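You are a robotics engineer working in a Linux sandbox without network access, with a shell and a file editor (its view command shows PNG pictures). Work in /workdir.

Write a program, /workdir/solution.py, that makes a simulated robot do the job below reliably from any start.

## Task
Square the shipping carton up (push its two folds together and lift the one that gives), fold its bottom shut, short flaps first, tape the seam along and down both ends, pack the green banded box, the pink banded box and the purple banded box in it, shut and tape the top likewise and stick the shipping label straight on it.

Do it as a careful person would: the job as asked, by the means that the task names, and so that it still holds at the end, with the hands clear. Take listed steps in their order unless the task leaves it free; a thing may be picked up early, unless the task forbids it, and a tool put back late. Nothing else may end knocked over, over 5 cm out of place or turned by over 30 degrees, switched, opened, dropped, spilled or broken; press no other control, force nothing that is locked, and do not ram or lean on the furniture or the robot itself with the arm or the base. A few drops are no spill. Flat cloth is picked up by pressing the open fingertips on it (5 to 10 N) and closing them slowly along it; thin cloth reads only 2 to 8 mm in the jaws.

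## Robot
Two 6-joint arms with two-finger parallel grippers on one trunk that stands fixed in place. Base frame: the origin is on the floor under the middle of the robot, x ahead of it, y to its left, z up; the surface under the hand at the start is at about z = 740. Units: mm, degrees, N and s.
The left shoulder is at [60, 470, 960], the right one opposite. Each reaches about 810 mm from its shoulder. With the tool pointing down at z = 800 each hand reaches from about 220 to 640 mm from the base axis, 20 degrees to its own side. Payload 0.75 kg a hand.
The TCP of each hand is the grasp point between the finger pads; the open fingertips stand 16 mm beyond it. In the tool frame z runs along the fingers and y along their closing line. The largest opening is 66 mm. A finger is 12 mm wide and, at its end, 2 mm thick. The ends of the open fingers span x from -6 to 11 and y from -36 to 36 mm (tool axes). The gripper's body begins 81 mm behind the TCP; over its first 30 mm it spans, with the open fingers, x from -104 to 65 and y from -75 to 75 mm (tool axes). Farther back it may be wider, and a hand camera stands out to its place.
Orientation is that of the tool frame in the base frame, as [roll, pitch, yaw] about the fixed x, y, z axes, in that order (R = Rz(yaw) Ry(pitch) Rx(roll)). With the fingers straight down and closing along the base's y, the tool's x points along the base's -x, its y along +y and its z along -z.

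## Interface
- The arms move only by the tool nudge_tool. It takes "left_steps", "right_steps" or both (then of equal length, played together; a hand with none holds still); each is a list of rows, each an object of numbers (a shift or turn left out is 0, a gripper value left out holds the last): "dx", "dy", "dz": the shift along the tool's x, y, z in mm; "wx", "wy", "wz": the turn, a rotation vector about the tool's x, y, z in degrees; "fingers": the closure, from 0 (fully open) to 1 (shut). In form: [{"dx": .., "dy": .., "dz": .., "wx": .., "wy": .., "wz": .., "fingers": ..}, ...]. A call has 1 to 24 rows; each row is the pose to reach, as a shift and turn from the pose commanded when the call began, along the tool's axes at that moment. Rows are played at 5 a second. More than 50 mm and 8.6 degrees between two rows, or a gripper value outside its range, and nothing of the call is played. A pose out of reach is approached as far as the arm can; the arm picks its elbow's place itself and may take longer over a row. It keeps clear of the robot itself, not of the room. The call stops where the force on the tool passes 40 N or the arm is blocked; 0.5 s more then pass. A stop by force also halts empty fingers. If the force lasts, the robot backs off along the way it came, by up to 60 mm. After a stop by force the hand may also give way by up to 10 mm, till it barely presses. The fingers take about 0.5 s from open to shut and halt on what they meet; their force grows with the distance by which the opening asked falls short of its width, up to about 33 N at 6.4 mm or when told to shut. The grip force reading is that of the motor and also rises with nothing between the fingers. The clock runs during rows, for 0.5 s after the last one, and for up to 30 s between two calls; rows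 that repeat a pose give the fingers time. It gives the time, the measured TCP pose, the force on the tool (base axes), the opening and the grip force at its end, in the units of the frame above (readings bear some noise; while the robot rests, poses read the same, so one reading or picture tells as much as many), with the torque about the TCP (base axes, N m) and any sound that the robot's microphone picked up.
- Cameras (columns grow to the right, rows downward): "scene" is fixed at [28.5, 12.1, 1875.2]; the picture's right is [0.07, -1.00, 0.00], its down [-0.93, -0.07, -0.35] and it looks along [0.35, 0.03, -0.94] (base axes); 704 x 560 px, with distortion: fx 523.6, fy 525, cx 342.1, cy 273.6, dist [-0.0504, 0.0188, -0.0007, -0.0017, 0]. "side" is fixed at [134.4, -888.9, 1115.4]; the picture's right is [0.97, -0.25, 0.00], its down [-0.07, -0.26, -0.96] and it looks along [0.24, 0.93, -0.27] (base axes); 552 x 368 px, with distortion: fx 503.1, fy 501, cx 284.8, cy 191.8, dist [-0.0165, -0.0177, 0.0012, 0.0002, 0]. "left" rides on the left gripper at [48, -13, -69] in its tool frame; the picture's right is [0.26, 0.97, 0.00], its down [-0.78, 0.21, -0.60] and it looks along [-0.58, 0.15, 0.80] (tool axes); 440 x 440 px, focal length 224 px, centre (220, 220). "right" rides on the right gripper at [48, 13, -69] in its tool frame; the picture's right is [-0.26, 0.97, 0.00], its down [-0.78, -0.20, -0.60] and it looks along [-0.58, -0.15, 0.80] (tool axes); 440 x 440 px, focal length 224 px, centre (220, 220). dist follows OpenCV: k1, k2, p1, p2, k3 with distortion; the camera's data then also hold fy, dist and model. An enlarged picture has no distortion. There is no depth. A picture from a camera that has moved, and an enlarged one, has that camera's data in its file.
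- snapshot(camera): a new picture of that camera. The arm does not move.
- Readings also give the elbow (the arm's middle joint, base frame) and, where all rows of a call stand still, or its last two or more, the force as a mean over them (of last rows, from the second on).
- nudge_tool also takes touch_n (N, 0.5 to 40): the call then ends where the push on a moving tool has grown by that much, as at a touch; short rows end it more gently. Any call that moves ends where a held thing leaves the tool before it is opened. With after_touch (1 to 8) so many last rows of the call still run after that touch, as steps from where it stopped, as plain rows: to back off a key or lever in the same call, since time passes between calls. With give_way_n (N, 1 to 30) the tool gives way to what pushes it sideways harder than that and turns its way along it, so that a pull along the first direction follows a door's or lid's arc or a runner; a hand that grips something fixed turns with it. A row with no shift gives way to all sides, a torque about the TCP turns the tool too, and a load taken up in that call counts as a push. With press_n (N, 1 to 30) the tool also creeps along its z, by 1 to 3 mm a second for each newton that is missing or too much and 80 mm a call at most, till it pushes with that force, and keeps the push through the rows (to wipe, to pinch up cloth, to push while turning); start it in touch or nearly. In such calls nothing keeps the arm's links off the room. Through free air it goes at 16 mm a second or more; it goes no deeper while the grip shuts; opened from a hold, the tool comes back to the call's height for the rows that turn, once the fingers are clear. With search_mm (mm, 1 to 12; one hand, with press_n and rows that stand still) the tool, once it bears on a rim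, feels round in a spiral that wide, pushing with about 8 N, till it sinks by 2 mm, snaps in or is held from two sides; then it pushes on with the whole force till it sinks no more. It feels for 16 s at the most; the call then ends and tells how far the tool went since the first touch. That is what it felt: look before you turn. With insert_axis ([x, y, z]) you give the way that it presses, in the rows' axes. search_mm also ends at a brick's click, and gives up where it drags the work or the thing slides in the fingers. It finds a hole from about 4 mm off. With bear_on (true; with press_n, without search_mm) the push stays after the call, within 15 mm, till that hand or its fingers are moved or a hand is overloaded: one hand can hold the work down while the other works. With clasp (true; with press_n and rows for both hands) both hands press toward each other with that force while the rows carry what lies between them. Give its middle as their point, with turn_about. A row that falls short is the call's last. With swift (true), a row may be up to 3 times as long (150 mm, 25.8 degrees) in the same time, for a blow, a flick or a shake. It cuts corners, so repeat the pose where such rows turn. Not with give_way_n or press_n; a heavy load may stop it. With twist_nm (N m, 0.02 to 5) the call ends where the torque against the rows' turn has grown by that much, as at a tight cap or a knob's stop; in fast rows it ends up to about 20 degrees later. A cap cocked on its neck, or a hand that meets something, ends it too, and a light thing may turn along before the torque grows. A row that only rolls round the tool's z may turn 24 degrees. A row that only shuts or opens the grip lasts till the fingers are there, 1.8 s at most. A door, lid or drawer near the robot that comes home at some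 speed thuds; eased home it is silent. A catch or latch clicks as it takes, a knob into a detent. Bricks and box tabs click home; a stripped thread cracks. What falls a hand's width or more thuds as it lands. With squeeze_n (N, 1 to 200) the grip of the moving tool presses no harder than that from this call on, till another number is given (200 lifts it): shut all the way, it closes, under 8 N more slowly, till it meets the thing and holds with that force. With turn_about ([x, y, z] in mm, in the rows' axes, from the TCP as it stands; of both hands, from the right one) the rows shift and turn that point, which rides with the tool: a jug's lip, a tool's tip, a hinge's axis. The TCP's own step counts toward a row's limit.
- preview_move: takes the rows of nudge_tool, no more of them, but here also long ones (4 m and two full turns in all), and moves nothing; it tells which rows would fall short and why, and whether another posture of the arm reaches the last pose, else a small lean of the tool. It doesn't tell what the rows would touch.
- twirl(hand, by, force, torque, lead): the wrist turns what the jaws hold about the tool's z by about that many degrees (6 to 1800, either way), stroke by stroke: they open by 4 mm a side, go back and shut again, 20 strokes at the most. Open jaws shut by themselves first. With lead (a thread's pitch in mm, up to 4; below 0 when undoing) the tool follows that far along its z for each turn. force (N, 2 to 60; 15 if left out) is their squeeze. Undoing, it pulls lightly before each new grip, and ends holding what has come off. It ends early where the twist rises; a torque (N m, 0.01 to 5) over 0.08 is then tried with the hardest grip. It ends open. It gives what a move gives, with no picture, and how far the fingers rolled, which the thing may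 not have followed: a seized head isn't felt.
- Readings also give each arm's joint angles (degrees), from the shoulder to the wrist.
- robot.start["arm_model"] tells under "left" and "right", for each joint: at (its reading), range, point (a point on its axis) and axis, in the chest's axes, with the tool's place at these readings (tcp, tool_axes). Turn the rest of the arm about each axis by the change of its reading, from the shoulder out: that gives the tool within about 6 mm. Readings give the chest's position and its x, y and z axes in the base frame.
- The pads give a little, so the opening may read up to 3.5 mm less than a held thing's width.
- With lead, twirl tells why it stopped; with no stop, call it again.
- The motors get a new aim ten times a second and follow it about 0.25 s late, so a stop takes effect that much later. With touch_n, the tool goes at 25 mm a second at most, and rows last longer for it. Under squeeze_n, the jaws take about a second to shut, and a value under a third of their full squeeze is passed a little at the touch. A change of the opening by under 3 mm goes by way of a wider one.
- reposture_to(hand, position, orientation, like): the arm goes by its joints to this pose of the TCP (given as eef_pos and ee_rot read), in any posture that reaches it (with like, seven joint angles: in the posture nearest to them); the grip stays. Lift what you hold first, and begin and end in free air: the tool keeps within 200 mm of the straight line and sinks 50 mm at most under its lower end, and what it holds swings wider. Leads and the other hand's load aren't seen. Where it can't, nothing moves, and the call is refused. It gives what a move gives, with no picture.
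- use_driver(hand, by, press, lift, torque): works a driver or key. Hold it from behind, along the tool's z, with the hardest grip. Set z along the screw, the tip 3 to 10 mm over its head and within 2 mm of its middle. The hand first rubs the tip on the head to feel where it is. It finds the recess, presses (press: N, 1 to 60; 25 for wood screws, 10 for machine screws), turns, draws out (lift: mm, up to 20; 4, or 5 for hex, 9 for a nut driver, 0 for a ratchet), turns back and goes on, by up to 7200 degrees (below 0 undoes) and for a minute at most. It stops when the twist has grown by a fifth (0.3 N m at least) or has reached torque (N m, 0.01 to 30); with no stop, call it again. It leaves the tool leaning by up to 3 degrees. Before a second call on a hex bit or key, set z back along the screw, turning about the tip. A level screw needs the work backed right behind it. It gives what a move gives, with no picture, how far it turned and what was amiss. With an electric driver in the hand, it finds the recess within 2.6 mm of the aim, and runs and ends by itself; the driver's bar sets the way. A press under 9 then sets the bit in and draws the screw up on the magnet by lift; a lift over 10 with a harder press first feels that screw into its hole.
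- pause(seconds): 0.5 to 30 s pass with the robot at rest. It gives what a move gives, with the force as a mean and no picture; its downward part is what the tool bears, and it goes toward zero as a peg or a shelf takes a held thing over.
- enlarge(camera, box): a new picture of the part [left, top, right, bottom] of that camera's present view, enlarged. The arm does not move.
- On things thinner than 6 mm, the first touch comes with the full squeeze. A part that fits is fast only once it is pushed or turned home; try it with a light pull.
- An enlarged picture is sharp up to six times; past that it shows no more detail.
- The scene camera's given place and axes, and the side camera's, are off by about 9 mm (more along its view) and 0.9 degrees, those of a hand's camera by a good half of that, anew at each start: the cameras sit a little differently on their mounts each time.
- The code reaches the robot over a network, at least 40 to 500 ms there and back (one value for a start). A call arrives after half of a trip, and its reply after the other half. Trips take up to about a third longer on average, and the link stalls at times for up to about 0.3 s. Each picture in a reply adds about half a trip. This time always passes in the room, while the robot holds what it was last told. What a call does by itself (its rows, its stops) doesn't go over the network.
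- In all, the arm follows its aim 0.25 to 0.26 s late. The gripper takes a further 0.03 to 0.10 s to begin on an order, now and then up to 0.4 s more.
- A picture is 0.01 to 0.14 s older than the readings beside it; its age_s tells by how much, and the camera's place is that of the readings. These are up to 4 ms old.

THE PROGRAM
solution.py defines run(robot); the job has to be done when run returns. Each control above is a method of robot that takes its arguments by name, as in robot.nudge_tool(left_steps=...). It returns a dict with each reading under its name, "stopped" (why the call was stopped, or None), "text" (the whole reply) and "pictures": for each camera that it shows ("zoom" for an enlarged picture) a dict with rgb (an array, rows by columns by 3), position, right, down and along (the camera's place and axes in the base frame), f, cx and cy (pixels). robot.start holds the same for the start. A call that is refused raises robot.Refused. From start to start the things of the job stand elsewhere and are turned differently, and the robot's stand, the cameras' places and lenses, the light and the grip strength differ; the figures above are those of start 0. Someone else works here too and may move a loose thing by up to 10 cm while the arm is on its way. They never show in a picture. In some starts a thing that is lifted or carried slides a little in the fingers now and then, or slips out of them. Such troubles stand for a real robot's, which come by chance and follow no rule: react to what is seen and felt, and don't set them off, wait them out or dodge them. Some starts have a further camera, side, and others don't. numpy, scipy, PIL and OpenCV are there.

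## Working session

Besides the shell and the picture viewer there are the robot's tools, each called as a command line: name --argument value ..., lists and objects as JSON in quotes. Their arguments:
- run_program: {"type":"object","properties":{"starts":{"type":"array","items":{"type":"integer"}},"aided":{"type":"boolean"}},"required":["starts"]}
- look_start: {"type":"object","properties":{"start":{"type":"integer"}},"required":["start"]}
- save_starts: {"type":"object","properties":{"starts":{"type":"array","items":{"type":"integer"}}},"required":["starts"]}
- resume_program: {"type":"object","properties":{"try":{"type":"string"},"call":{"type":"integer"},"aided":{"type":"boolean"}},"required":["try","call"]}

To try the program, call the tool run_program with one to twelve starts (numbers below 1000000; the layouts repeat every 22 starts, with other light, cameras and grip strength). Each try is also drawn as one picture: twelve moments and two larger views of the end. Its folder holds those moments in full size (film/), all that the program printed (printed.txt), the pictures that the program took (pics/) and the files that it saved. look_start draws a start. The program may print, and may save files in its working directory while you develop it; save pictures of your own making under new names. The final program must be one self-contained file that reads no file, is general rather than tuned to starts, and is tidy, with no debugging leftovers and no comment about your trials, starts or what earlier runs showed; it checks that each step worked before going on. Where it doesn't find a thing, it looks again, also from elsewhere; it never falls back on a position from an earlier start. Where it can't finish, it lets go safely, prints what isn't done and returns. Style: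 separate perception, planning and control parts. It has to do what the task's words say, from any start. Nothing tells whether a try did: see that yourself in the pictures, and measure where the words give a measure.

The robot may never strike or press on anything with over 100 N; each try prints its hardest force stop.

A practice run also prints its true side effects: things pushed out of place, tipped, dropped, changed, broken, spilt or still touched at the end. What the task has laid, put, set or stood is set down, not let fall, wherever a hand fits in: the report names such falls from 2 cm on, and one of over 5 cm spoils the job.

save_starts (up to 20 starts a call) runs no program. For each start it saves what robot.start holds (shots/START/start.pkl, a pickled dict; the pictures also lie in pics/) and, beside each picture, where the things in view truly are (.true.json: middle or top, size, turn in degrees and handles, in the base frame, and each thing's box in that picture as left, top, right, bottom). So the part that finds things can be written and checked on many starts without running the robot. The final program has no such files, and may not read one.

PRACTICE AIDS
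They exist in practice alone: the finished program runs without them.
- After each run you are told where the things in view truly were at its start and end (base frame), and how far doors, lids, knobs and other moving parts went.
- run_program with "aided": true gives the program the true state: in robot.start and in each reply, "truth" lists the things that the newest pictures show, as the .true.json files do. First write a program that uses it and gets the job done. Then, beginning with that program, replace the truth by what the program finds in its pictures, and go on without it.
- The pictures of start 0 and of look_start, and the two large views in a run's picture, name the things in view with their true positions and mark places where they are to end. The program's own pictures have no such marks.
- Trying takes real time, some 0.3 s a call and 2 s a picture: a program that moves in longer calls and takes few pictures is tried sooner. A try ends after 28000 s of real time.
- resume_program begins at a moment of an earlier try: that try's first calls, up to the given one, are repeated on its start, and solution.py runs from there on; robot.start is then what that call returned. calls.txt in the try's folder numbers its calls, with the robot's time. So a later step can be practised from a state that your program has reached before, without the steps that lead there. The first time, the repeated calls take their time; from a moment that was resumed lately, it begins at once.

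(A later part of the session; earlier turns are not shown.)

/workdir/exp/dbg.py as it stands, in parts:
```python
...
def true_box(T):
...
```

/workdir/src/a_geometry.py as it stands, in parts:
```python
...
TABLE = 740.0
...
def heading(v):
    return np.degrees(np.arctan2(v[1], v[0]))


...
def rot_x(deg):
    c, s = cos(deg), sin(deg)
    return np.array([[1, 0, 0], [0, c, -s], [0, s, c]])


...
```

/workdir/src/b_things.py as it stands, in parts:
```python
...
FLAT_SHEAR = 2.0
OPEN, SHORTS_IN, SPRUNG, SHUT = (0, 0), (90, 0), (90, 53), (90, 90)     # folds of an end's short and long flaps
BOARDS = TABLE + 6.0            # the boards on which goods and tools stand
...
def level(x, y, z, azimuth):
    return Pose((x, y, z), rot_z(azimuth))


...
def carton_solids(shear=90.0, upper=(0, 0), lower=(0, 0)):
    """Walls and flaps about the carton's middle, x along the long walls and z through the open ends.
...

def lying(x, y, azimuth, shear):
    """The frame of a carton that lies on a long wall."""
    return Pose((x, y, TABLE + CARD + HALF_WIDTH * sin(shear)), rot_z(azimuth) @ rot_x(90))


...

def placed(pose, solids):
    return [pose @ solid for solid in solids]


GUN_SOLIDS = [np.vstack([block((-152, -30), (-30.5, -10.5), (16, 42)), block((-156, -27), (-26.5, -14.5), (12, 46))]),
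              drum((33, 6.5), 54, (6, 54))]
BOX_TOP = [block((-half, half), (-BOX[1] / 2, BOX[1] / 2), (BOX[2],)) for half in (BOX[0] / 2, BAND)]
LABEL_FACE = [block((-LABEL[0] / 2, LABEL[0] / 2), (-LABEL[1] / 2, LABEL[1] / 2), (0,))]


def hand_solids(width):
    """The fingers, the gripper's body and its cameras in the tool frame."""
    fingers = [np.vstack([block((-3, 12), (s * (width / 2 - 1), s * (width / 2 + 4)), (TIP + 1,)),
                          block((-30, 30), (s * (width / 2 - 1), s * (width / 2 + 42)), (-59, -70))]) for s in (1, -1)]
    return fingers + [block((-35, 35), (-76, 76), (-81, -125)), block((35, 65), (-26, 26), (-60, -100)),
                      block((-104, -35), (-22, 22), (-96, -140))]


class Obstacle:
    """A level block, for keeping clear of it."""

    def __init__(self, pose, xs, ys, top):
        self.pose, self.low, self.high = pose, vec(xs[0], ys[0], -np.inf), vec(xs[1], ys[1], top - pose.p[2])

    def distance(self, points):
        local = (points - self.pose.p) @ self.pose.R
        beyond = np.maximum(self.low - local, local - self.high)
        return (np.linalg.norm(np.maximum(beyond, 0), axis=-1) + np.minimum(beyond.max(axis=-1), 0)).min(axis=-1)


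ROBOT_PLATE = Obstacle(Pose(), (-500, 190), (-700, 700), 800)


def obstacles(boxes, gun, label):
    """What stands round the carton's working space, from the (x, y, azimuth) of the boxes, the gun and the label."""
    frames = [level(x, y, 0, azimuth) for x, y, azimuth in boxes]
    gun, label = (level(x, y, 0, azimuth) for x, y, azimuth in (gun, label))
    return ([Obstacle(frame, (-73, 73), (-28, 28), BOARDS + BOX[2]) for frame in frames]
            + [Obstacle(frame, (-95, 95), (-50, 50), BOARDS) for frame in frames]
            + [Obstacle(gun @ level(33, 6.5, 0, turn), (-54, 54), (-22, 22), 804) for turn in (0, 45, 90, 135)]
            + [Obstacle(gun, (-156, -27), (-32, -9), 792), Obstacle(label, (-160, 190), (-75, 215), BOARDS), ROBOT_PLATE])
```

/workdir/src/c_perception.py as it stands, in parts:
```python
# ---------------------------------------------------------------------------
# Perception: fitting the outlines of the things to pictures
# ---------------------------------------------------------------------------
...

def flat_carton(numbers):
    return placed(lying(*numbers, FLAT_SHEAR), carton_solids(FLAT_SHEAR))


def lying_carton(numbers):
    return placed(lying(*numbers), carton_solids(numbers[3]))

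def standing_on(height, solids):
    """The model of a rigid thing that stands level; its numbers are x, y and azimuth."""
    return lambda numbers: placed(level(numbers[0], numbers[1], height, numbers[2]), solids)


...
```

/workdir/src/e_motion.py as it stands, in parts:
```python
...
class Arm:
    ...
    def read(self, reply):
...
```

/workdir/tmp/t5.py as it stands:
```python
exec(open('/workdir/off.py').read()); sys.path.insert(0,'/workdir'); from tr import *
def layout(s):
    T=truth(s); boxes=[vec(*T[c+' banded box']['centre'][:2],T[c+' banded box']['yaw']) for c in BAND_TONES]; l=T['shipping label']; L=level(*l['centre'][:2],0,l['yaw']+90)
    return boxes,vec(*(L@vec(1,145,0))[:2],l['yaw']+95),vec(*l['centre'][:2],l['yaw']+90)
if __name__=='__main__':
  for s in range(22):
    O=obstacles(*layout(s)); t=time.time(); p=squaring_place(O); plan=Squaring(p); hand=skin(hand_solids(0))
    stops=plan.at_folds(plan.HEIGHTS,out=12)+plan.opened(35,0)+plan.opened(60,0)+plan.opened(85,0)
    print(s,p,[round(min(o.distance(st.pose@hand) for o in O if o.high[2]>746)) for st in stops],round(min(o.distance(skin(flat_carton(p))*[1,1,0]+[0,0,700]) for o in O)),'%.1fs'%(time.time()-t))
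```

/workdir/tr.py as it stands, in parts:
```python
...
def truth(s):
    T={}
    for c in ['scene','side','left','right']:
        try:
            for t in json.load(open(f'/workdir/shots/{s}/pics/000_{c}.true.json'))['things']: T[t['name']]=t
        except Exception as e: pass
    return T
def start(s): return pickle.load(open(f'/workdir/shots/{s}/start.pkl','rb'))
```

```bash
cd /workdir && cat old/exp/s4.py old/exp/s6.py old/exp/s7.py old/exp/s8.py old/exp/s9.py
```

```text
def tools(r,m,S):
    K,th=truth_box(r); K=upright(K); H=S['H'].shifted([0,5,0]); RT=H.inverse()@RO; m.right.load=2.6
    def P(x,z,l,f=(0,0)): return Stop(gun_at(K,x,z,l)@H,push=K.R@vec(f[0],0,f[1]),at=RT)
    def look(tag,rad=0,cam='side'):
        p=m.right.pose@RT
        if rad: r.zoom(cam,p,rad)
        log('>>',tag,'roller',K.inverse()@p,[l for l in m.reply['text'].split('\n') if 'heard' in l])
    return K,P,look
def tape(r,m,S):
    K,P,look=tools(r,m,S)
    m.move(left=Stop(K@tip_at([25,0,68],aim(180,55)),0,push=-Z*14),free=False)
    m.move(right=[P(-165,30,-10),P(-160,8,-15)],step=15); m.settle(['right']); look('before')
    m.move(right=P(-136.5,8,-15,(5,0)),step=4,free=False); look('touch')
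    m.move(right=P(-136.5,56,-15,(5,0)),step=5,free=False); look('up')
    m.move(right=[P(-136.5,62,-15,(1.2,0)),P(-134,80,-12,(1.2,0)),P(-116,82,-10,(0,0))],step=4,free=False); look('corner')
    m.move(right=P(-114,79.3,-10,(0,-6)),step=5,free=False); look('press',70)
    m.move(right=P(-50,79.3,-5,(0,-6)),step=5,free=False); look('top',110)
    hold=lambda z,P=0: Stop(K@tip_at([30,-58,z],aim(115,40)),1,push=-Z*P)
    m.move(left=[Stop(m.left.goal),m.left.goal.shifted(Z*40),hold(100)]); m.move(left=hold(69,13),step=6,free=False)
    for x in (20,110):
        m.move(right=P(x,79.3,np.interp(x,[-60,110],[-5,40]),(0,-6)),step=5,turn=3,free=False); look(x)
    look('end',110)
def tape2(r,m,S):
    K,P,look=tools(r,m,S)
    m.move(right=[P(120,80,45,(0,-1)),P(138,78,52),P(141,58,58)],step=4,turn=3,free=False); look('corner')
    m.move(right=P(136.5,56,58,(-5,0)),step=4,free=False); look('press',110)
    for z in (30,-5):
        m.move(right=P(136.5,z,58,(-5,0)),step=5,free=False); look(z)
    look('down',110); truth_box(r)
    for l in (50,44,38,32):
        m.move(right=P(136.5+max(0,49-l)*.5,-5,l,(-4,0)),step=3,turn=2,free=False); look(l,70)
    m.move(right=P(175,0,45),step=5,free=False); look('off',110); truth_box(r)
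STAGES=[square,stand,shorts,creep,longs,shift,fetch,tape,tape2]
def putback(r,m,S):
    K=S['K']; H=S['H']; G=Pose([411,-275,0],rot_z(5))
    m.move(left=Stop(tip_at([300,230,1030],aim(-70,40)),1))
    N=vec(148,-52,746); up=lambda p,d,yaw=0: (G@Pose().turned(rot_z(yaw)@rot_y(p),N)).shifted(d)@H
    m.move(right=[gun_at(K,-185,110,-10,60)@H,up(85,[-130,50,170],-80),up(75,[-130,30,110],-35),up(68,[-80,10,40]),up(60,[-48,0,12])],step=15,turn=5)
    m.settle(['right'],3)
    m.right.load,m.right.load_at=1.5,H.inverse()@vec(-50,-17,775)
    m.move(right=[up(p,[-p*.8,0,0]) for p in range(60,-1,-10)],step=12,turn=4,free=False)
    m.right.load=0; m.move(right=[up(0,[0,0,-2])]*2,free=False); r.zoom('side',[411,-275,790],200); log('>> gun',r.T['red tape gun'])
    m.grip('right',0.2); m.move(right=up(0,[0,0,0]).shifted(-60*(G@H).R[:,2]),step=12); m.move(right=m.right.goal.shifted(Z*110))
    r.zoom('side',[411,-275,790],200); log('>> gun',r.T['red tape gun'])
def carry(r,m,T):
    K,th=truth_box(r); K=upright(K); x=K.R[:,0]; T=Pose([*T.p[:2],K.p[2]],T.R); h=15 if K.p[2]>850 else 30
    def c(K,P,out=0,lift=0):
        a=heading(K.R[:,0]); x=K.R[:,0]; d=30 if h==15 else 55
        return (Stop(tip_at(K@vec(125+out,0,h+lift),aim(np.interp(a,[90,148],[-95,-73]),d)),1,push=-x*P),
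                Stop(tip_at(K@vec(-125-out,0,h+lift),aim(np.interp(a,[90,148],[90,115]),d)),1,push=x*P))
    l,rr=c(K,0,35,60)
    m.move(left=[Stop(p,1) for p in m.sweep('left',l.pose)],right=[Stop(p,1) for p in m.sweep('right',rr.pose)],turn=8)
    both(m,[c(K,0,22)]); m.settle(HANDS,2); P=6 if h==15 else 9; up=10 if h==15 else 4
    both(m,[c(K,0),c(K,P)],step=5,free=False)
    both(m,[c(K.shifted(Z*up),P)]+[c(K.toward(T,t).shifted(Z*up),P) for t in (.25,.5,.75,1)]+[c(T.shifted(-Z*2),P),c(T.shifted(-Z*2),0)],step=10,turn=4,free=False)
    both(m,[c(T,0,25)],step=8); truth_box(r)
def back(r,m,S): carry(r,m,Pose([375,40,0],rot_z(90)))
def flip(r,m,S):
    K,th=truth_box(r); K=upright(K); W=0.45
    def c(K,f,P,out=0,up=0,end=44):
        F=K@Pose(R=rot_x(f)); x=K.R[:,0]; psi=np.interp(f,[0,45,90,135,180],[end,25,0,-25,-35]); p=vec(0,0,18)
        return tuple(Stop((F@tip_at(p+s*X*(124.5+out),aim(90+90*s,psi))).shifted(Z*up),W,push=-s*x*P) for s in (1,-1))
    m.move(left=m.left.goal.shifted([0,30,100]),right=m.right.goal.shifted([0,-30,100]))
    l,rr=c(K,180,0,50,130)
    m.move(left=[Stop(p,W) for p in m.sweep('left',l.pose)],right=[Stop(p,W) for p in m.sweep('right',rr.pose)],turn=8)
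    both(m,[c(K,180,0,22)]); m.settle(HANDS,2); P=8
    both(m,[c(K,180,0),c(K,180,P)],step=5,free=False)
    A=Pose([375,30,935],rot_z(90)); B=Pose([370,80,806.5],rot_z(90))
    both(m,[c(K.shifted(Z*25),180,P)]+[c(A,f,P) for f in (170,150,135,120,105,90)],step=10,turn=5,free=False); truth_box(r)
    both(m,[c(A,f,P) for f in (75,60,45,30)]+[c(A.toward(B,.5),10,P),c(B.shifted(Z*20),0,P,end=55)],step=10,turn=5,free=False); truth_box(r)
    both(m,[c(B.shifted(-Z*3),0,P,end=55),c(B.shifted(-Z*3),0,0,end=55)],step=4,free=False); truth_box(r)
    both(m,[c(B,0,0,25,end=55),c(B,0,0,45,160,end=55)],step=15); need(truth_box(r)[0].R[2,2]>.99)
def splay(r,m,S):
    K,th=truth_box(r); K=upright(K)
    def at(y,z,P=0): return Stop(K@tip_at([15,-y,z],aim(180,60)),1,push=-K.R@Y*P),Stop(K@tip_at([-15,y,z],aim(0,60)),1,push=K.R@Y*P)
    both(m,[at(52,185)]); m.settle(HANDS,2)
    both(m,[at(52,112),at(85,112,1),at(125,108,2)],step=8,free=False); truth_box(r)
    r.pause(seconds=6)
    both(m,[at(70,125),at(70,190)],step=12,free=False); truth_box(r)
    m.move(right=K@tip_at([-230,0,190],aim(0,60)))
def pack(r,m,S):
    r.zoom('scene',[450,450,800],250); boxes=sorted([v for k,v in r.T.items() if 'banded' in k],key=lambda v:np.linalg.norm(v['centre'][:2]-SHOULDER['left'][:2]))
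    for b,side in zip(boxes,(-1,1,0)):
        radial=heading(b['centre'][:2]-SHOULDER['left'][:2]); B=Pose([*b['centre'][:2],746],rot_z(radial+wrap(b['yaw']-radial,180)))
        H=Pose([14,0,104],aim(0,74)); g=B@H
        m.move(left=[Stop(p,0) for p in m.sweep('left',g.shifted(Z*150),4)],turn=8)
        m.move(left=g.shifted(Z*35)); m.settle(['left']); m.move(left=g,step=8); m.settle(['left'],2,1)
        log('>> w',m.grip('left',1)); m.left.load,m.left.load_at=2,H.inverse()@vec(0,0,54)
        m.move(left=[g.shifted(Z*20),g.shifted(Z*130)],step=20,free=False)
        K,th=truth_box(r); K=upright(K)
        def at(z,dip=0,back=0,tilt=15):
            B=Pose([back,0,z]).turned(rot_y(-dip),vec(back-73,0,z))
            return K@Pose([(84 if tilt else 70)*side,0,-59.5],rot_z(-90))@B.turned(rot_x(side*tilt),vec(0,-28*side,z))@H
        T=at(0)
        m.move(left=[Pose([380,340,1078],T.R),at(222,15,12,0)],turn=8); m.settle(['left'],2)
        need(m.move(left=[at(190,15,12,0),at(185,15,-8,0),at(180,0,-8,0)],step=8,turn=4,free=False)); r.zoom('side',K@vec(0,0,150),200)
        need(m.move(left=[at(135,0,0,10),at(15)],step=15,free=False)); m.settle(['left'],2,1)
        m.left.load=0; m.move(left=[T.shifted(-Z*2)]*2,step=5,free=False); truth_box(r); log('>>',[(k[:4],K.inverse()@vec(*v['centre']),v['tilt']) for k,v in r.T.items() if 'banded' in k])
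        m.grip('left',0); m.move(left=[T.shifted(-T.R[:,2]*30),T.shifted(-T.R[:,2]*30+Z*120)],step=12)
        m.move(left=Pose([380,340,1000],T.R))
    K,th=truth_box(r); log('>>',[(k[:4],upright(K).inverse()@vec(*v['centre']),v['tilt']) for k,v in r.T.items() if 'banded' in k])
def lid(r,m,S):
    K,th=truth_box(r); K=upright(K)
    def short(side,f,y,gap=0):
        n=vec(side*cos(f),0,sin(f)); return vec(side*121.75,y,60.7)+46*vec(-side*sin(f),0,cos(f))+n*(3.75+gap),n
    def L(f,P=0,gap=0,rho=0,w=66,back=0):
        p,n=short(1,f,62,gap); return Stop(K@tip_at(p+X*back,rot_x(rho)@aim(180,np.interp(f,[20,90],[30,40])),across=w/2+1),1-w/66,push=K.R@(-n*P),at=(0,w/2+1,TIP))
    def R(f,P=0,gap=0):
        p,n=short(-1,f,-20,gap); return Stop(K@tip_at(p,aim(0,np.interp(f,[20,90],[35,55]))),1,push=K.R@(-n*P))
    l,rr=L(0,0,35),R(0,0,35)
    both(m,[(Stop(l.pose.shifted(Z*60+K.R@X*30),0),Stop(rr.pose.shifted(Z*60),1)),(l,rr)]); m.settle(HANDS,2)
    both(m,[(L(f,2),R(f,2)) for f in (0,15,30,45,60)]+[(L(f,4),R(f,4)) for f in (75,94)],step=8,free=False); truth_box(r)
    m.move(left=[L(94,4,0,0,w) for w in (58,50,42,34,26)],free=False); truth_box(r)
    for rho in (20,40,55):
        m.move(left=L(94,4,0,rho,26),step=6,turn=4,free=False); truth_box(r)
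    r.zoom('side',K@vec(0,0,70),200); r.pause(seconds=15)
    m.move(right=[R(94,0,3),Stop(R(94,0,90).pose.shifted(-K.R@X*80))],step=12,free=False); truth_box(r)
    m.move(left=[L(94,0,2,45,40),L(94,0,5,35,44,70)],step=8,turn=4,free=False); truth_box(r)
    m.move(left=K@tip_at([230,0,130],aim(180,40))); truth_box(r)
def longs2(r,m,S):
    K,th=truth_box(r); K=upright(K)
    def at(f,P=0,gap=0,s=62,f0=0): return on_flap(K,(0,-1),f,s,aim(165,35),P,35,gap),on_flap(K,(0,1),max(f,f0),s,aim(-35,45),P,-35,gap)
    l,rr=at(0,0,30); x=K.R[:,0]; y=K.R[:,1]
    both(m,[(Stop(l.pose.shifted(x*150),1),Stop(rr.pose.shifted(-x*190))),(l,rr)]); m.settle(HANDS,2); truth_box(r)
    for fs in ((0,10,20),(30,45),(60,75,90)):
        both(m,[at(f,3) for f in fs],step=8,free=False); truth_box(r)
    r.pause(seconds=20); truth_box(r)
    both(m,[at(f,1) for f in (80,60)]+[at(45),at(45,0,30)],step=10,free=False); truth_box(r)
STAGES=[square,stand,shorts,creep,longs,shift,fetch,tape,tape2,putback,back,flip,pack,lid,longs2]
def touch(K,p,n,R,P=0,w=0,finger=1):
    """one finger (or both, shut) on the point p of a face with the normal n"""
    c=vec(4.5,finger*(w/2+1) if w else 0,TIP); lift=np.abs(R.T@n)@vec(6.5,1 if w else 2,0)
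    return Stop(K@Pose(p+n*lift-R@c,R),1-w/66,push=-K.R@n*P,at=c)
def flap(out,f,s,side,gap=0):
    half,h=(121.75,60.7) if out[0] else (84.25,64.5)
    o=vec(*out,0); n=o*cos(f)+Z*sin(f)
    return o*half+Z*h+s*(Z*cos(f)-o*sin(f))+n*(1.75+gap)+side*np.cross(Z,o),n
def lid(r,m,S):
    K,th=truth_box(r); K=upright(K); x=K.R@X; y=K.R@Y
    def L(f,P=0,gap=0,rho=0,w=66,Q=0):
        s=touch(K,*flap((1,0),f,np.interp(f,[30,90],[46,36]),42,gap),aim(180,30,-rho),P,w,1); s.push=s.push-y*Q; return s
    def R(f,P=0,gap=0): return touch(K,*flap((-1,0),f,46,25,gap),aim(0,30),P)
    def near(f,P=0,gap=0): return touch(K,*flap((0,1),f,64,35,gap),aim(-50,62),P)
    def far(f,P=0,gap=0,s=64): return touch(K,*flap((0,-1),f,s,45,gap),aim(165,35),P)
    l,rr=L(0,0,35),R(0,0,35)
    both(m,[(Stop(l.pose.shifted(Z*60+x*30),0),Stop(rr.pose.shifted(Z*60),1)),(l,rr)]); m.settle(HANDS,2)
    both(m,[(L(f,3),R(f,3)) for f in (0,15,30,45,60)]+[(L(f,P),R(f,P)) for f,P in ((75,4),(96,8),(98,13))],step=8,free=False); truth_box(r)
    for rho,w,Q in ((48,66,0),(62,54,5),(68,44,5),(70,34,4)):
        m.move(left=L(98,13,0,rho,w,Q),step=6,turn=5,free=False); truth_box(r)
    n=near(45,0,25)
    m.move(right=[R(94,0,3),Stop(R(94,0,30).pose.shifted(-x*90)),K@tip_at([-160,60,140],aim(0,62)),Stop(n.pose.shifted(-x*70)),n],step=20,free=False); truth_box(r)
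    m.move(right=near(58,4),step=6,free=False); truth_box(r)
    g=L(96,0,2,70,60)
    m.move(left=[L(98,3,0,70,50),g,Stop(g.pose.shifted(-g.pose.R[:,2]*45)),Stop(g.pose.shifted(-g.pose.R[:,2]*45+x*60))],step=8,free=False); truth_box(r)
    m.move(right=[near(f,4.5) for f in (65,75,90)]+[near(90,12)],step=8,free=False); truth_box(r)
    n=far(0,0,25)
    m.move(left=[Stop(n.pose.shifted(x*150),1),n]); m.settle(['left'],2)
    m.move(left=[far(f,4.5) for f in range(0,91,15)],step=8,free=False); truth_box(r)
    r.pause(seconds=10)
    both(m,[(far(f,1),near(f,1)) for f in (80,60)]+[(far(45),near(45)),(far(45,0,30),near(45,0,30))],step=10,free=False); truth_box(r)
    m.move(left=m.left.goal.shifted(K.R@X*150+Z*20),right=[K@tip_at([-200,60,140],aim(0,62))])
def over(r,m,S): carry(r,m,Pose([355,-25,0],rot_z(148)))
STAGES=[square,stand,shorts,creep,longs,shift,fetch,tape,tape2,putback,back,flip,pack,lid,over]
N=vec(148,-52,746)
def lifting(G,H,up=0):
    n=G@N; a=heading(G.R[:,0])
    def nose(p,yaw,at): R=rot_z(yaw)@rot_y(p); return Pose(np.array(at)-R@N,R)@H
    return [nose(p,a+(-15-a)*(p/60)**2,n+(vec(470,n[1],746)-n)*p/60+Z*up*min(1,p/20)) for p in range(0,61,10)],nose(70,-60,(460,n[1]+10,810))
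def fetch2(r,m,S):
    K,th=truth_box(r); K=upright(K); S['K']=K
    r.zoom('scene',[411,-275,775],200); g=r.T['red tape gun']
    G=Pose([*g['centre'][:2],0],rot_z(g['yaw'])); H=Pose([-50,-17.5,771],aim(0,58,180)); g=G@H; S['H']=H; S['G']=G
    m.move(right=m.right.goal.shifted([20,-100,100]))
    m.move(right=[Stop(p,0.3) for p in m.sweep('right',g.shifted([0,0,170]))],turn=8)
    m.move(right=g.shifted([0,0,60]));m.settle(['right'])
    m.move(right=g,step=10); m.grip('right',1); log('>> w',m.right.width)
    m.right.load,m.right.load_at=2,H.inverse()@vec(-50,-17,775)
    pivot,air=lifting(G,H)
    m.move(right=pivot[1:],step=12,turn=4,free=False)
    m.right.load,m.right.load_at=2.6,H.inverse()@vec(20,-10,775)
    m.move(right=[air,gun_at(K,-195,80,-10,60)@H],step=15,turn=5)
    hold=lambda z,P=0: Stop(K@tip_at([25,0,z],aim(180,55)),0,push=-Z*P)
    m.move(left=[m.left.goal.shifted(Z*170),hold(160)]); m.settle(['left'])
    m.move(left=[hold(100,3),hold(68,8)],step=8,free=False); truth_box(r)

def tape3(r,m,S): tape(r,m,S)
def tape4(r,m,S):
    K,P,look=tools(r,m,S); l=56
    m.move(right=[P(120,80,45,(0,-1)),P(138,78,52),P(143,60,l),P(141,44,l)],step=5,turn=4,free=False); look('free')
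    m.move(right=P(136.5,42,l,(-5,0)),step=4,free=False); look('press')
    for z in (14,-12):
        m.move(right=P(136.5,z,l,(-5,0)),step=5,free=False); look(z)
    look('down',130)
    m.move(right=[P(160,0,50),P(170,120,30)],step=10,turn=4,free=False); look('off')
    m.move(right=P(-60,120,0),step=30,turn=6)
    m.move(left=[Stop(m.left.goal),Stop(m.left.goal.shifted(Z*60),0),tip_at([330,170,1000],aim(-70,50))]); r.snapshot(camera='left'); r.zoom('side',K@vec(-123,0,40),90); truth_box(r)
def putback2(r,m,S):
    K=S['K']; H=S['H']; G=S['G']; pivot,air=lifting(G,H,4)
    m.move(right=[gun_at(K,-195,120,-10,40)@H,air,pivot[-1].shifted(Z*8)],step=15,turn=5); m.settle(['right'],3)
    m.right.load,m.right.load_at=2,H.inverse()@vec(-30,-17,775)
    m.move(right=pivot[::-1],step=12,turn=4,free=False)
    m.right.load=0; m.move(right=[pivot[0].shifted(-Z*2)]*2,free=False)
    m.grip('right',0.2); m.move(right=pivot[0].shifted(-60*pivot[0].R[:,2]),step=12); m.move(right=m.right.goal.shifted(Z*110))
    truth_box(r); r.zoom('side',[413,-417,821],110); r.zoom('scene',[413,-417,821],130); log('>> gun',r.T['red tape gun'])
STAGES=[over,fetch2,tape3,tape4,putback2]
def peek(r,m,S):
    K,th=truth_box(r); K=upright(K)
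    m.move(left=Stop(tip_at(K@vec(175,-45,50),aim(-55,45)),0)); r.snapshot(camera='left'); r.zoom('left',K@vec(123,0,0),85); r.zoom('side',K@vec(-123,0,0),100)
    m.move(left=Stop(tip_at([330,170,1000],aim(-70,50)),1))
def pinch(r,m,S):
    L=Pose([413,-417,821],rot_z(0)); roll=S['roll']=ROLL
    g=L@tip_at([-57+20,0,0],aim(0,32,roll)); g=g.shifted(-4.5*g.R[:,0]); S['HL']=L.inverse()@g
    pre=g.shifted([-35,0,8])
    m.move(right=[Stop(p,.45) for p in m.sweep('right',pre.shifted([20,0,60]),8,True)],turn=8)
    m.move(right=pre); m.settle(['right']); r.zoom('side',L@vec(-50,0,0),130)
    m.move(right=g,step=8); m.settle(['right']); r.zoom('side',L@vec(-50,0,0),130); r.snapshot(camera='right')
    log('>> w',m.grip('right',1)); r.zoom('side',L@vec(-50,0,0),130)
    for d in ((0,0,15),(0,0,35),(-10,0,60),(-20,0,100)):
        m.move(right=g.shifted(d),step=6,free=False); r.zoom('side',L@vec(-20,0,d[2]/2),130); log('>>',r.T.get('label'),m.right.width)
    r.snapshot(camera='right')
ROLL=90
STAGES=[putback2,peek,pinch]
def swing(r,m,hand,pose,flipped=False):
    a=m.arms[hand]; q=inverse(hand,pose); q=wrap(flip_wrist(q)) if flipped else q
    c=q-a.offset; P=forward(hand,c); rpy=Rotation.from_matrix(P.R).as_euler('xyz',degrees=True)
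    rep=m.take(r.reposture_to(hand=hand,position=list(map(float,P.p)),orientation=list(map(float,rpy)),like=list(map(float,np.insert(c,2,0)))))
    log('>> swing',hand,rep['time'],a.angles-c,[l[:200] for l in rep['text'].split('\n') if not l.startswith(('time','left_','right_','chest','truth'))])
    a.way=np.sign(c-a.command_angles); a.command,a.command_angles,a.aim,a.goal_angles=P,c,Stop(pose),q
def stick(r,m,S):
    swing(r,m,'left',tip_at([330,170,1000],aim(-70,70)))
    K,th=truth_box(r); K=upright(K); T=K@Pose([0,42,66.3]); mid=T.p
    def at(x,z,pitch=32,w=0):
        R=aim(0,pitch,90); return Stop(T@Pose(vec(x,0,z)-R@vec(4.5,0,TIP),R),1-w/66)
    m.move(right=m.sweep('right',tip_at((450,-380,990),aim(14,65,90)),16),turn=8); r.zoom('side',[450,-380,950],150); log('>>',r.T.get('label'))
    m.move(right=[tip_at((450,-250,1000),aim(80,55,90)),at(-10,110)],turn=8)
    m.move(right=at(-8,80)); m.settle(['right']); r.zoom('side',mid+Z*30,130); log('>>',r.T.get('label'))
    for x,z,p in ((-7,58,32),(-18,42,30),(-30,22,27),(-35,8,25)):
        m.move(right=at(x,z,p),step=5,free=False); r.zoom('side',mid+Z*30,130); log('>>',r.T.get('label'))
    dab=lambda x,gap,P=0: Stop(touch(T,vec(x,0,gap),Z,aim(165,60),P).pose,.45,push=-Z*P)
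    m.move(left=dab(35,40)); m.move(left=[dab(35,0),dab(35,0,6)],step=8,free=False)
    m.move(left=[dab(35,10),dab(8,10),dab(8,0),dab(8,0,8)],step=8,free=False); r.zoom('side',mid+Z*30,130); log('>>',r.T.get('label'))
    m.move(right=[at(-35,12,25,8),at(-35,16,25,16)],step=3,free=False); r.zoom('side',mid+Z*30,130)
    for x in (-45,-60,-90):
        m.move(right=at(x,16,25,16),step=4,free=False); r.zoom('side',mid+Z*30,130); log('>>',r.T.get('label'))
    m.move(right=Stop(at(-90,30,35,16).pose.shifted([0,-90,70])))
    for x in (-20,-45):
        m.move(left=[dab(x+28,0,0),dab(x+28,14),dab(x,14),dab(x,0),dab(x,0,6)],step=8,free=False)
    m.move(left=[dab(-45,0),dab(-45,40),dab(100,100)],step=15,free=False); r.zoom('side',mid+Z*30,130); r.zoom('scene',mid,150); log('>>',r.T.get('label'),T.p); truth_box(r)
STAGES=[putback2,peek,pinch,stick]
```

View /workdir/start0/pics/000_scene.png

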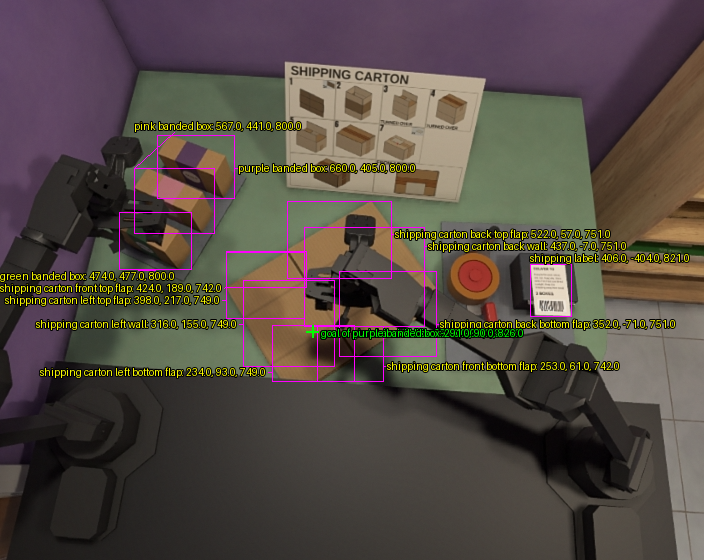

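```bash
cd /workdir && python3 - <<'EOF'
import re
p='src/b_things.py'; s=open(p).read()
a=s.index('def lying('); b=s.index('GUN_SOLIDS')
s=s[:a]+'''def placed(pose, solids):
    return [pose @ solid for solid in solids]


class Carton:
    """A state of the carton: the folds of its upper and lower flaps, and how far its top is rolled from the robot.

    Its place on the table is given by four numbers: x, y, azimuth and shear.
    """

    def __init__(self, upper, lower, roll=0.0):
        self.upper, self.lower, self.roll = upper, lower, roll

    def solids(self, shear):
        return np.array(carton_solids(shear, self.upper, self.lower)) @ rot_x(self.roll).T

    def pose(self, place):
        """The level frame at the carton's middle."""
        return level(place[0], place[1], TABLE - self.solids(place[3])[..., 2].min(), place[2])

    def model(self, place):
        return self.pose(place) @ self.solids(place[3])

    def tipped(self, angle):
        if self.roll + angle == 180:
            return Carton(self.lower, self.upper)
        return Carton(self.upper, self.lower, self.roll + angle)


SLEEVE = Carton(OPEN, OPEN, 90)         # as it is delivered


'''+s[b:]
s=s.replace("Obstacle(label, (-160, 190), (-75, 215), BOARDS), ROBOT_PLATE])","Obstacle(label, (-160, 190), (-75, 215), BOARDS),\n               ROBOT_PLATE])")
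open(p,'w').write(s)
p='src/c_perception.py'; s=open(p).read()
a=s.index('def flat_carton('); b=s.index('def standing_on')
s=s[:a]+'''def flat_carton(numbers):
    return SLEEVE.model((*numbers, FLAT_SHEAR))


'''+s[b:]
open(p,'w').write(s)
EOF
cat > tmp/t6.py <<'EOF'
exec(open('/workdir/tmp/t5.py').read().split("if __name__")[0])
for s in range(22):
    T=truth(s); T2={k.replace('shipping ','').replace('carton ',''):v for k,v in T.items()}
    K,th=true_box(T2); b,g,l=layout(s); c=start(s)['pictures']['scene']
    print(s,K.p[:2].round(),'%.0f'%heading(K.R[:,0]),'|',*[x.round().astype(int) for x in b],'|',l.round().astype(int),'|',np.round(c['position']).astype(int))
EOF
python3 tmp/t6.py
```

```text
0 [388.  59.] 127 | [ 474  477 -113] [ 567  441 -111] [ 660  405 -109] | [ 406 -404    2] | [  28   12 1875]
1 [478.  30.] 90 | [ 400  465 -107] [ 496  440 -105] [ 593  414 -103] | [ 513 -417    0] | [ 140  -24 1857]
2 [357.  47.] 95 | [384 347 -16] [408 444 -14] [432 541 -12] | [ 402 -398   -6] | [  65   70 1907]
3 [408.  19.] 83 | [569 420 103] [472 394 105] [376 368 107] | [ 397 -402   -7] | [ 142  206 1872]
4 [358.  41.] 96 | [559 435  70] [464 466  72] [369 496  74] | [ 415 -408   -4] | [ 186  337 1866]
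5 [446.  16.] 93 | [397 390 -65] [486 435 -63] [575 480 -61] | [ 399 -405    2] | [ 154  297 1883]
6 [474.  52.] 93 | [362 407 -56] [443 465 -54] [525 523 -52] | [ 448 -399    0] | [  -4   66 1864]
7 [376.  61.] 60 | [567 348 -10] [581 447  -8] [596 546  -6] | [ 399 -411   -6] | [  75  -92 1919]
8 [396.  26.] 103 | [373 530 168] [356 431 170] [338 333 172] | [ 400 -409   -1] | [ 173   58 1907]
9 [378.  30.] 90 | [452 533 173] [443 434 175] [434 334 177] | [ 413 -417    0] | [ -27   27 2230]
10 [407.  87.] 66 | [584 498 110] [491 460 112] [399 422 114] | [ 412 -404   13] | [  86  189 1912]
11 [442.  -9.] 93 | [592 386  57] [506 438  59] [420 489  61] | [ 413 -422    2] | [ 290  -82 1905]
12 [434.  29.] 83 | [ 432  533 -153] [ 481  446 -151] [ 530  358 -149] | [ 417 -422   -1] | [ 152   33 1903]
13 [416.  18.] 80 | [519 539 147] [468 452 149] [417 366 151] | [ 390 -401   -6] | [  44  230 1891]
14 [378.  30.] 90 | [517 448  81] [418 461  83] [319 473  85] | [ 413 -417    0] | [ 151   66 1892]
15 [378.  30.] 90 | [487 317 -14] [507 415 -12] [527 513 -10] | [ 413 -417    0] | [   7  281 2240]
16 [446.  41.] 93 | [622 494 109] [529 458 111] [436 422 113] | [ 454 -413   -2] | [ 276 -284 1891]
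17 [368.  13.] 95 | [ 473  508 -172] [ 491  410 -170] [ 509  311 -168] | [ 413 -406    4] | [ 183  143 1906]
18 [393.  19.] 106 | [ 460  396 -100] [560 382 -98] [659 369 -96] | [ 411 -421    0] | [ 128  165 1890]
19 [378.  30.] 90 | [526 365 -25] [566 457 -23] [606 549 -21] | [ 413 -417    0] | [ -42 -247 2254]
20 [426.  21.] 100 | [566 355  83] [466 363  85] [366 372  87] | [ 433 -405   14] | [ 150  -28 1858]
21 [408.  58.] 80 | [623 498 111] [531 459 113] [439 419 115] | [ 410 -405   -2] | [ 119  301 1911]
```

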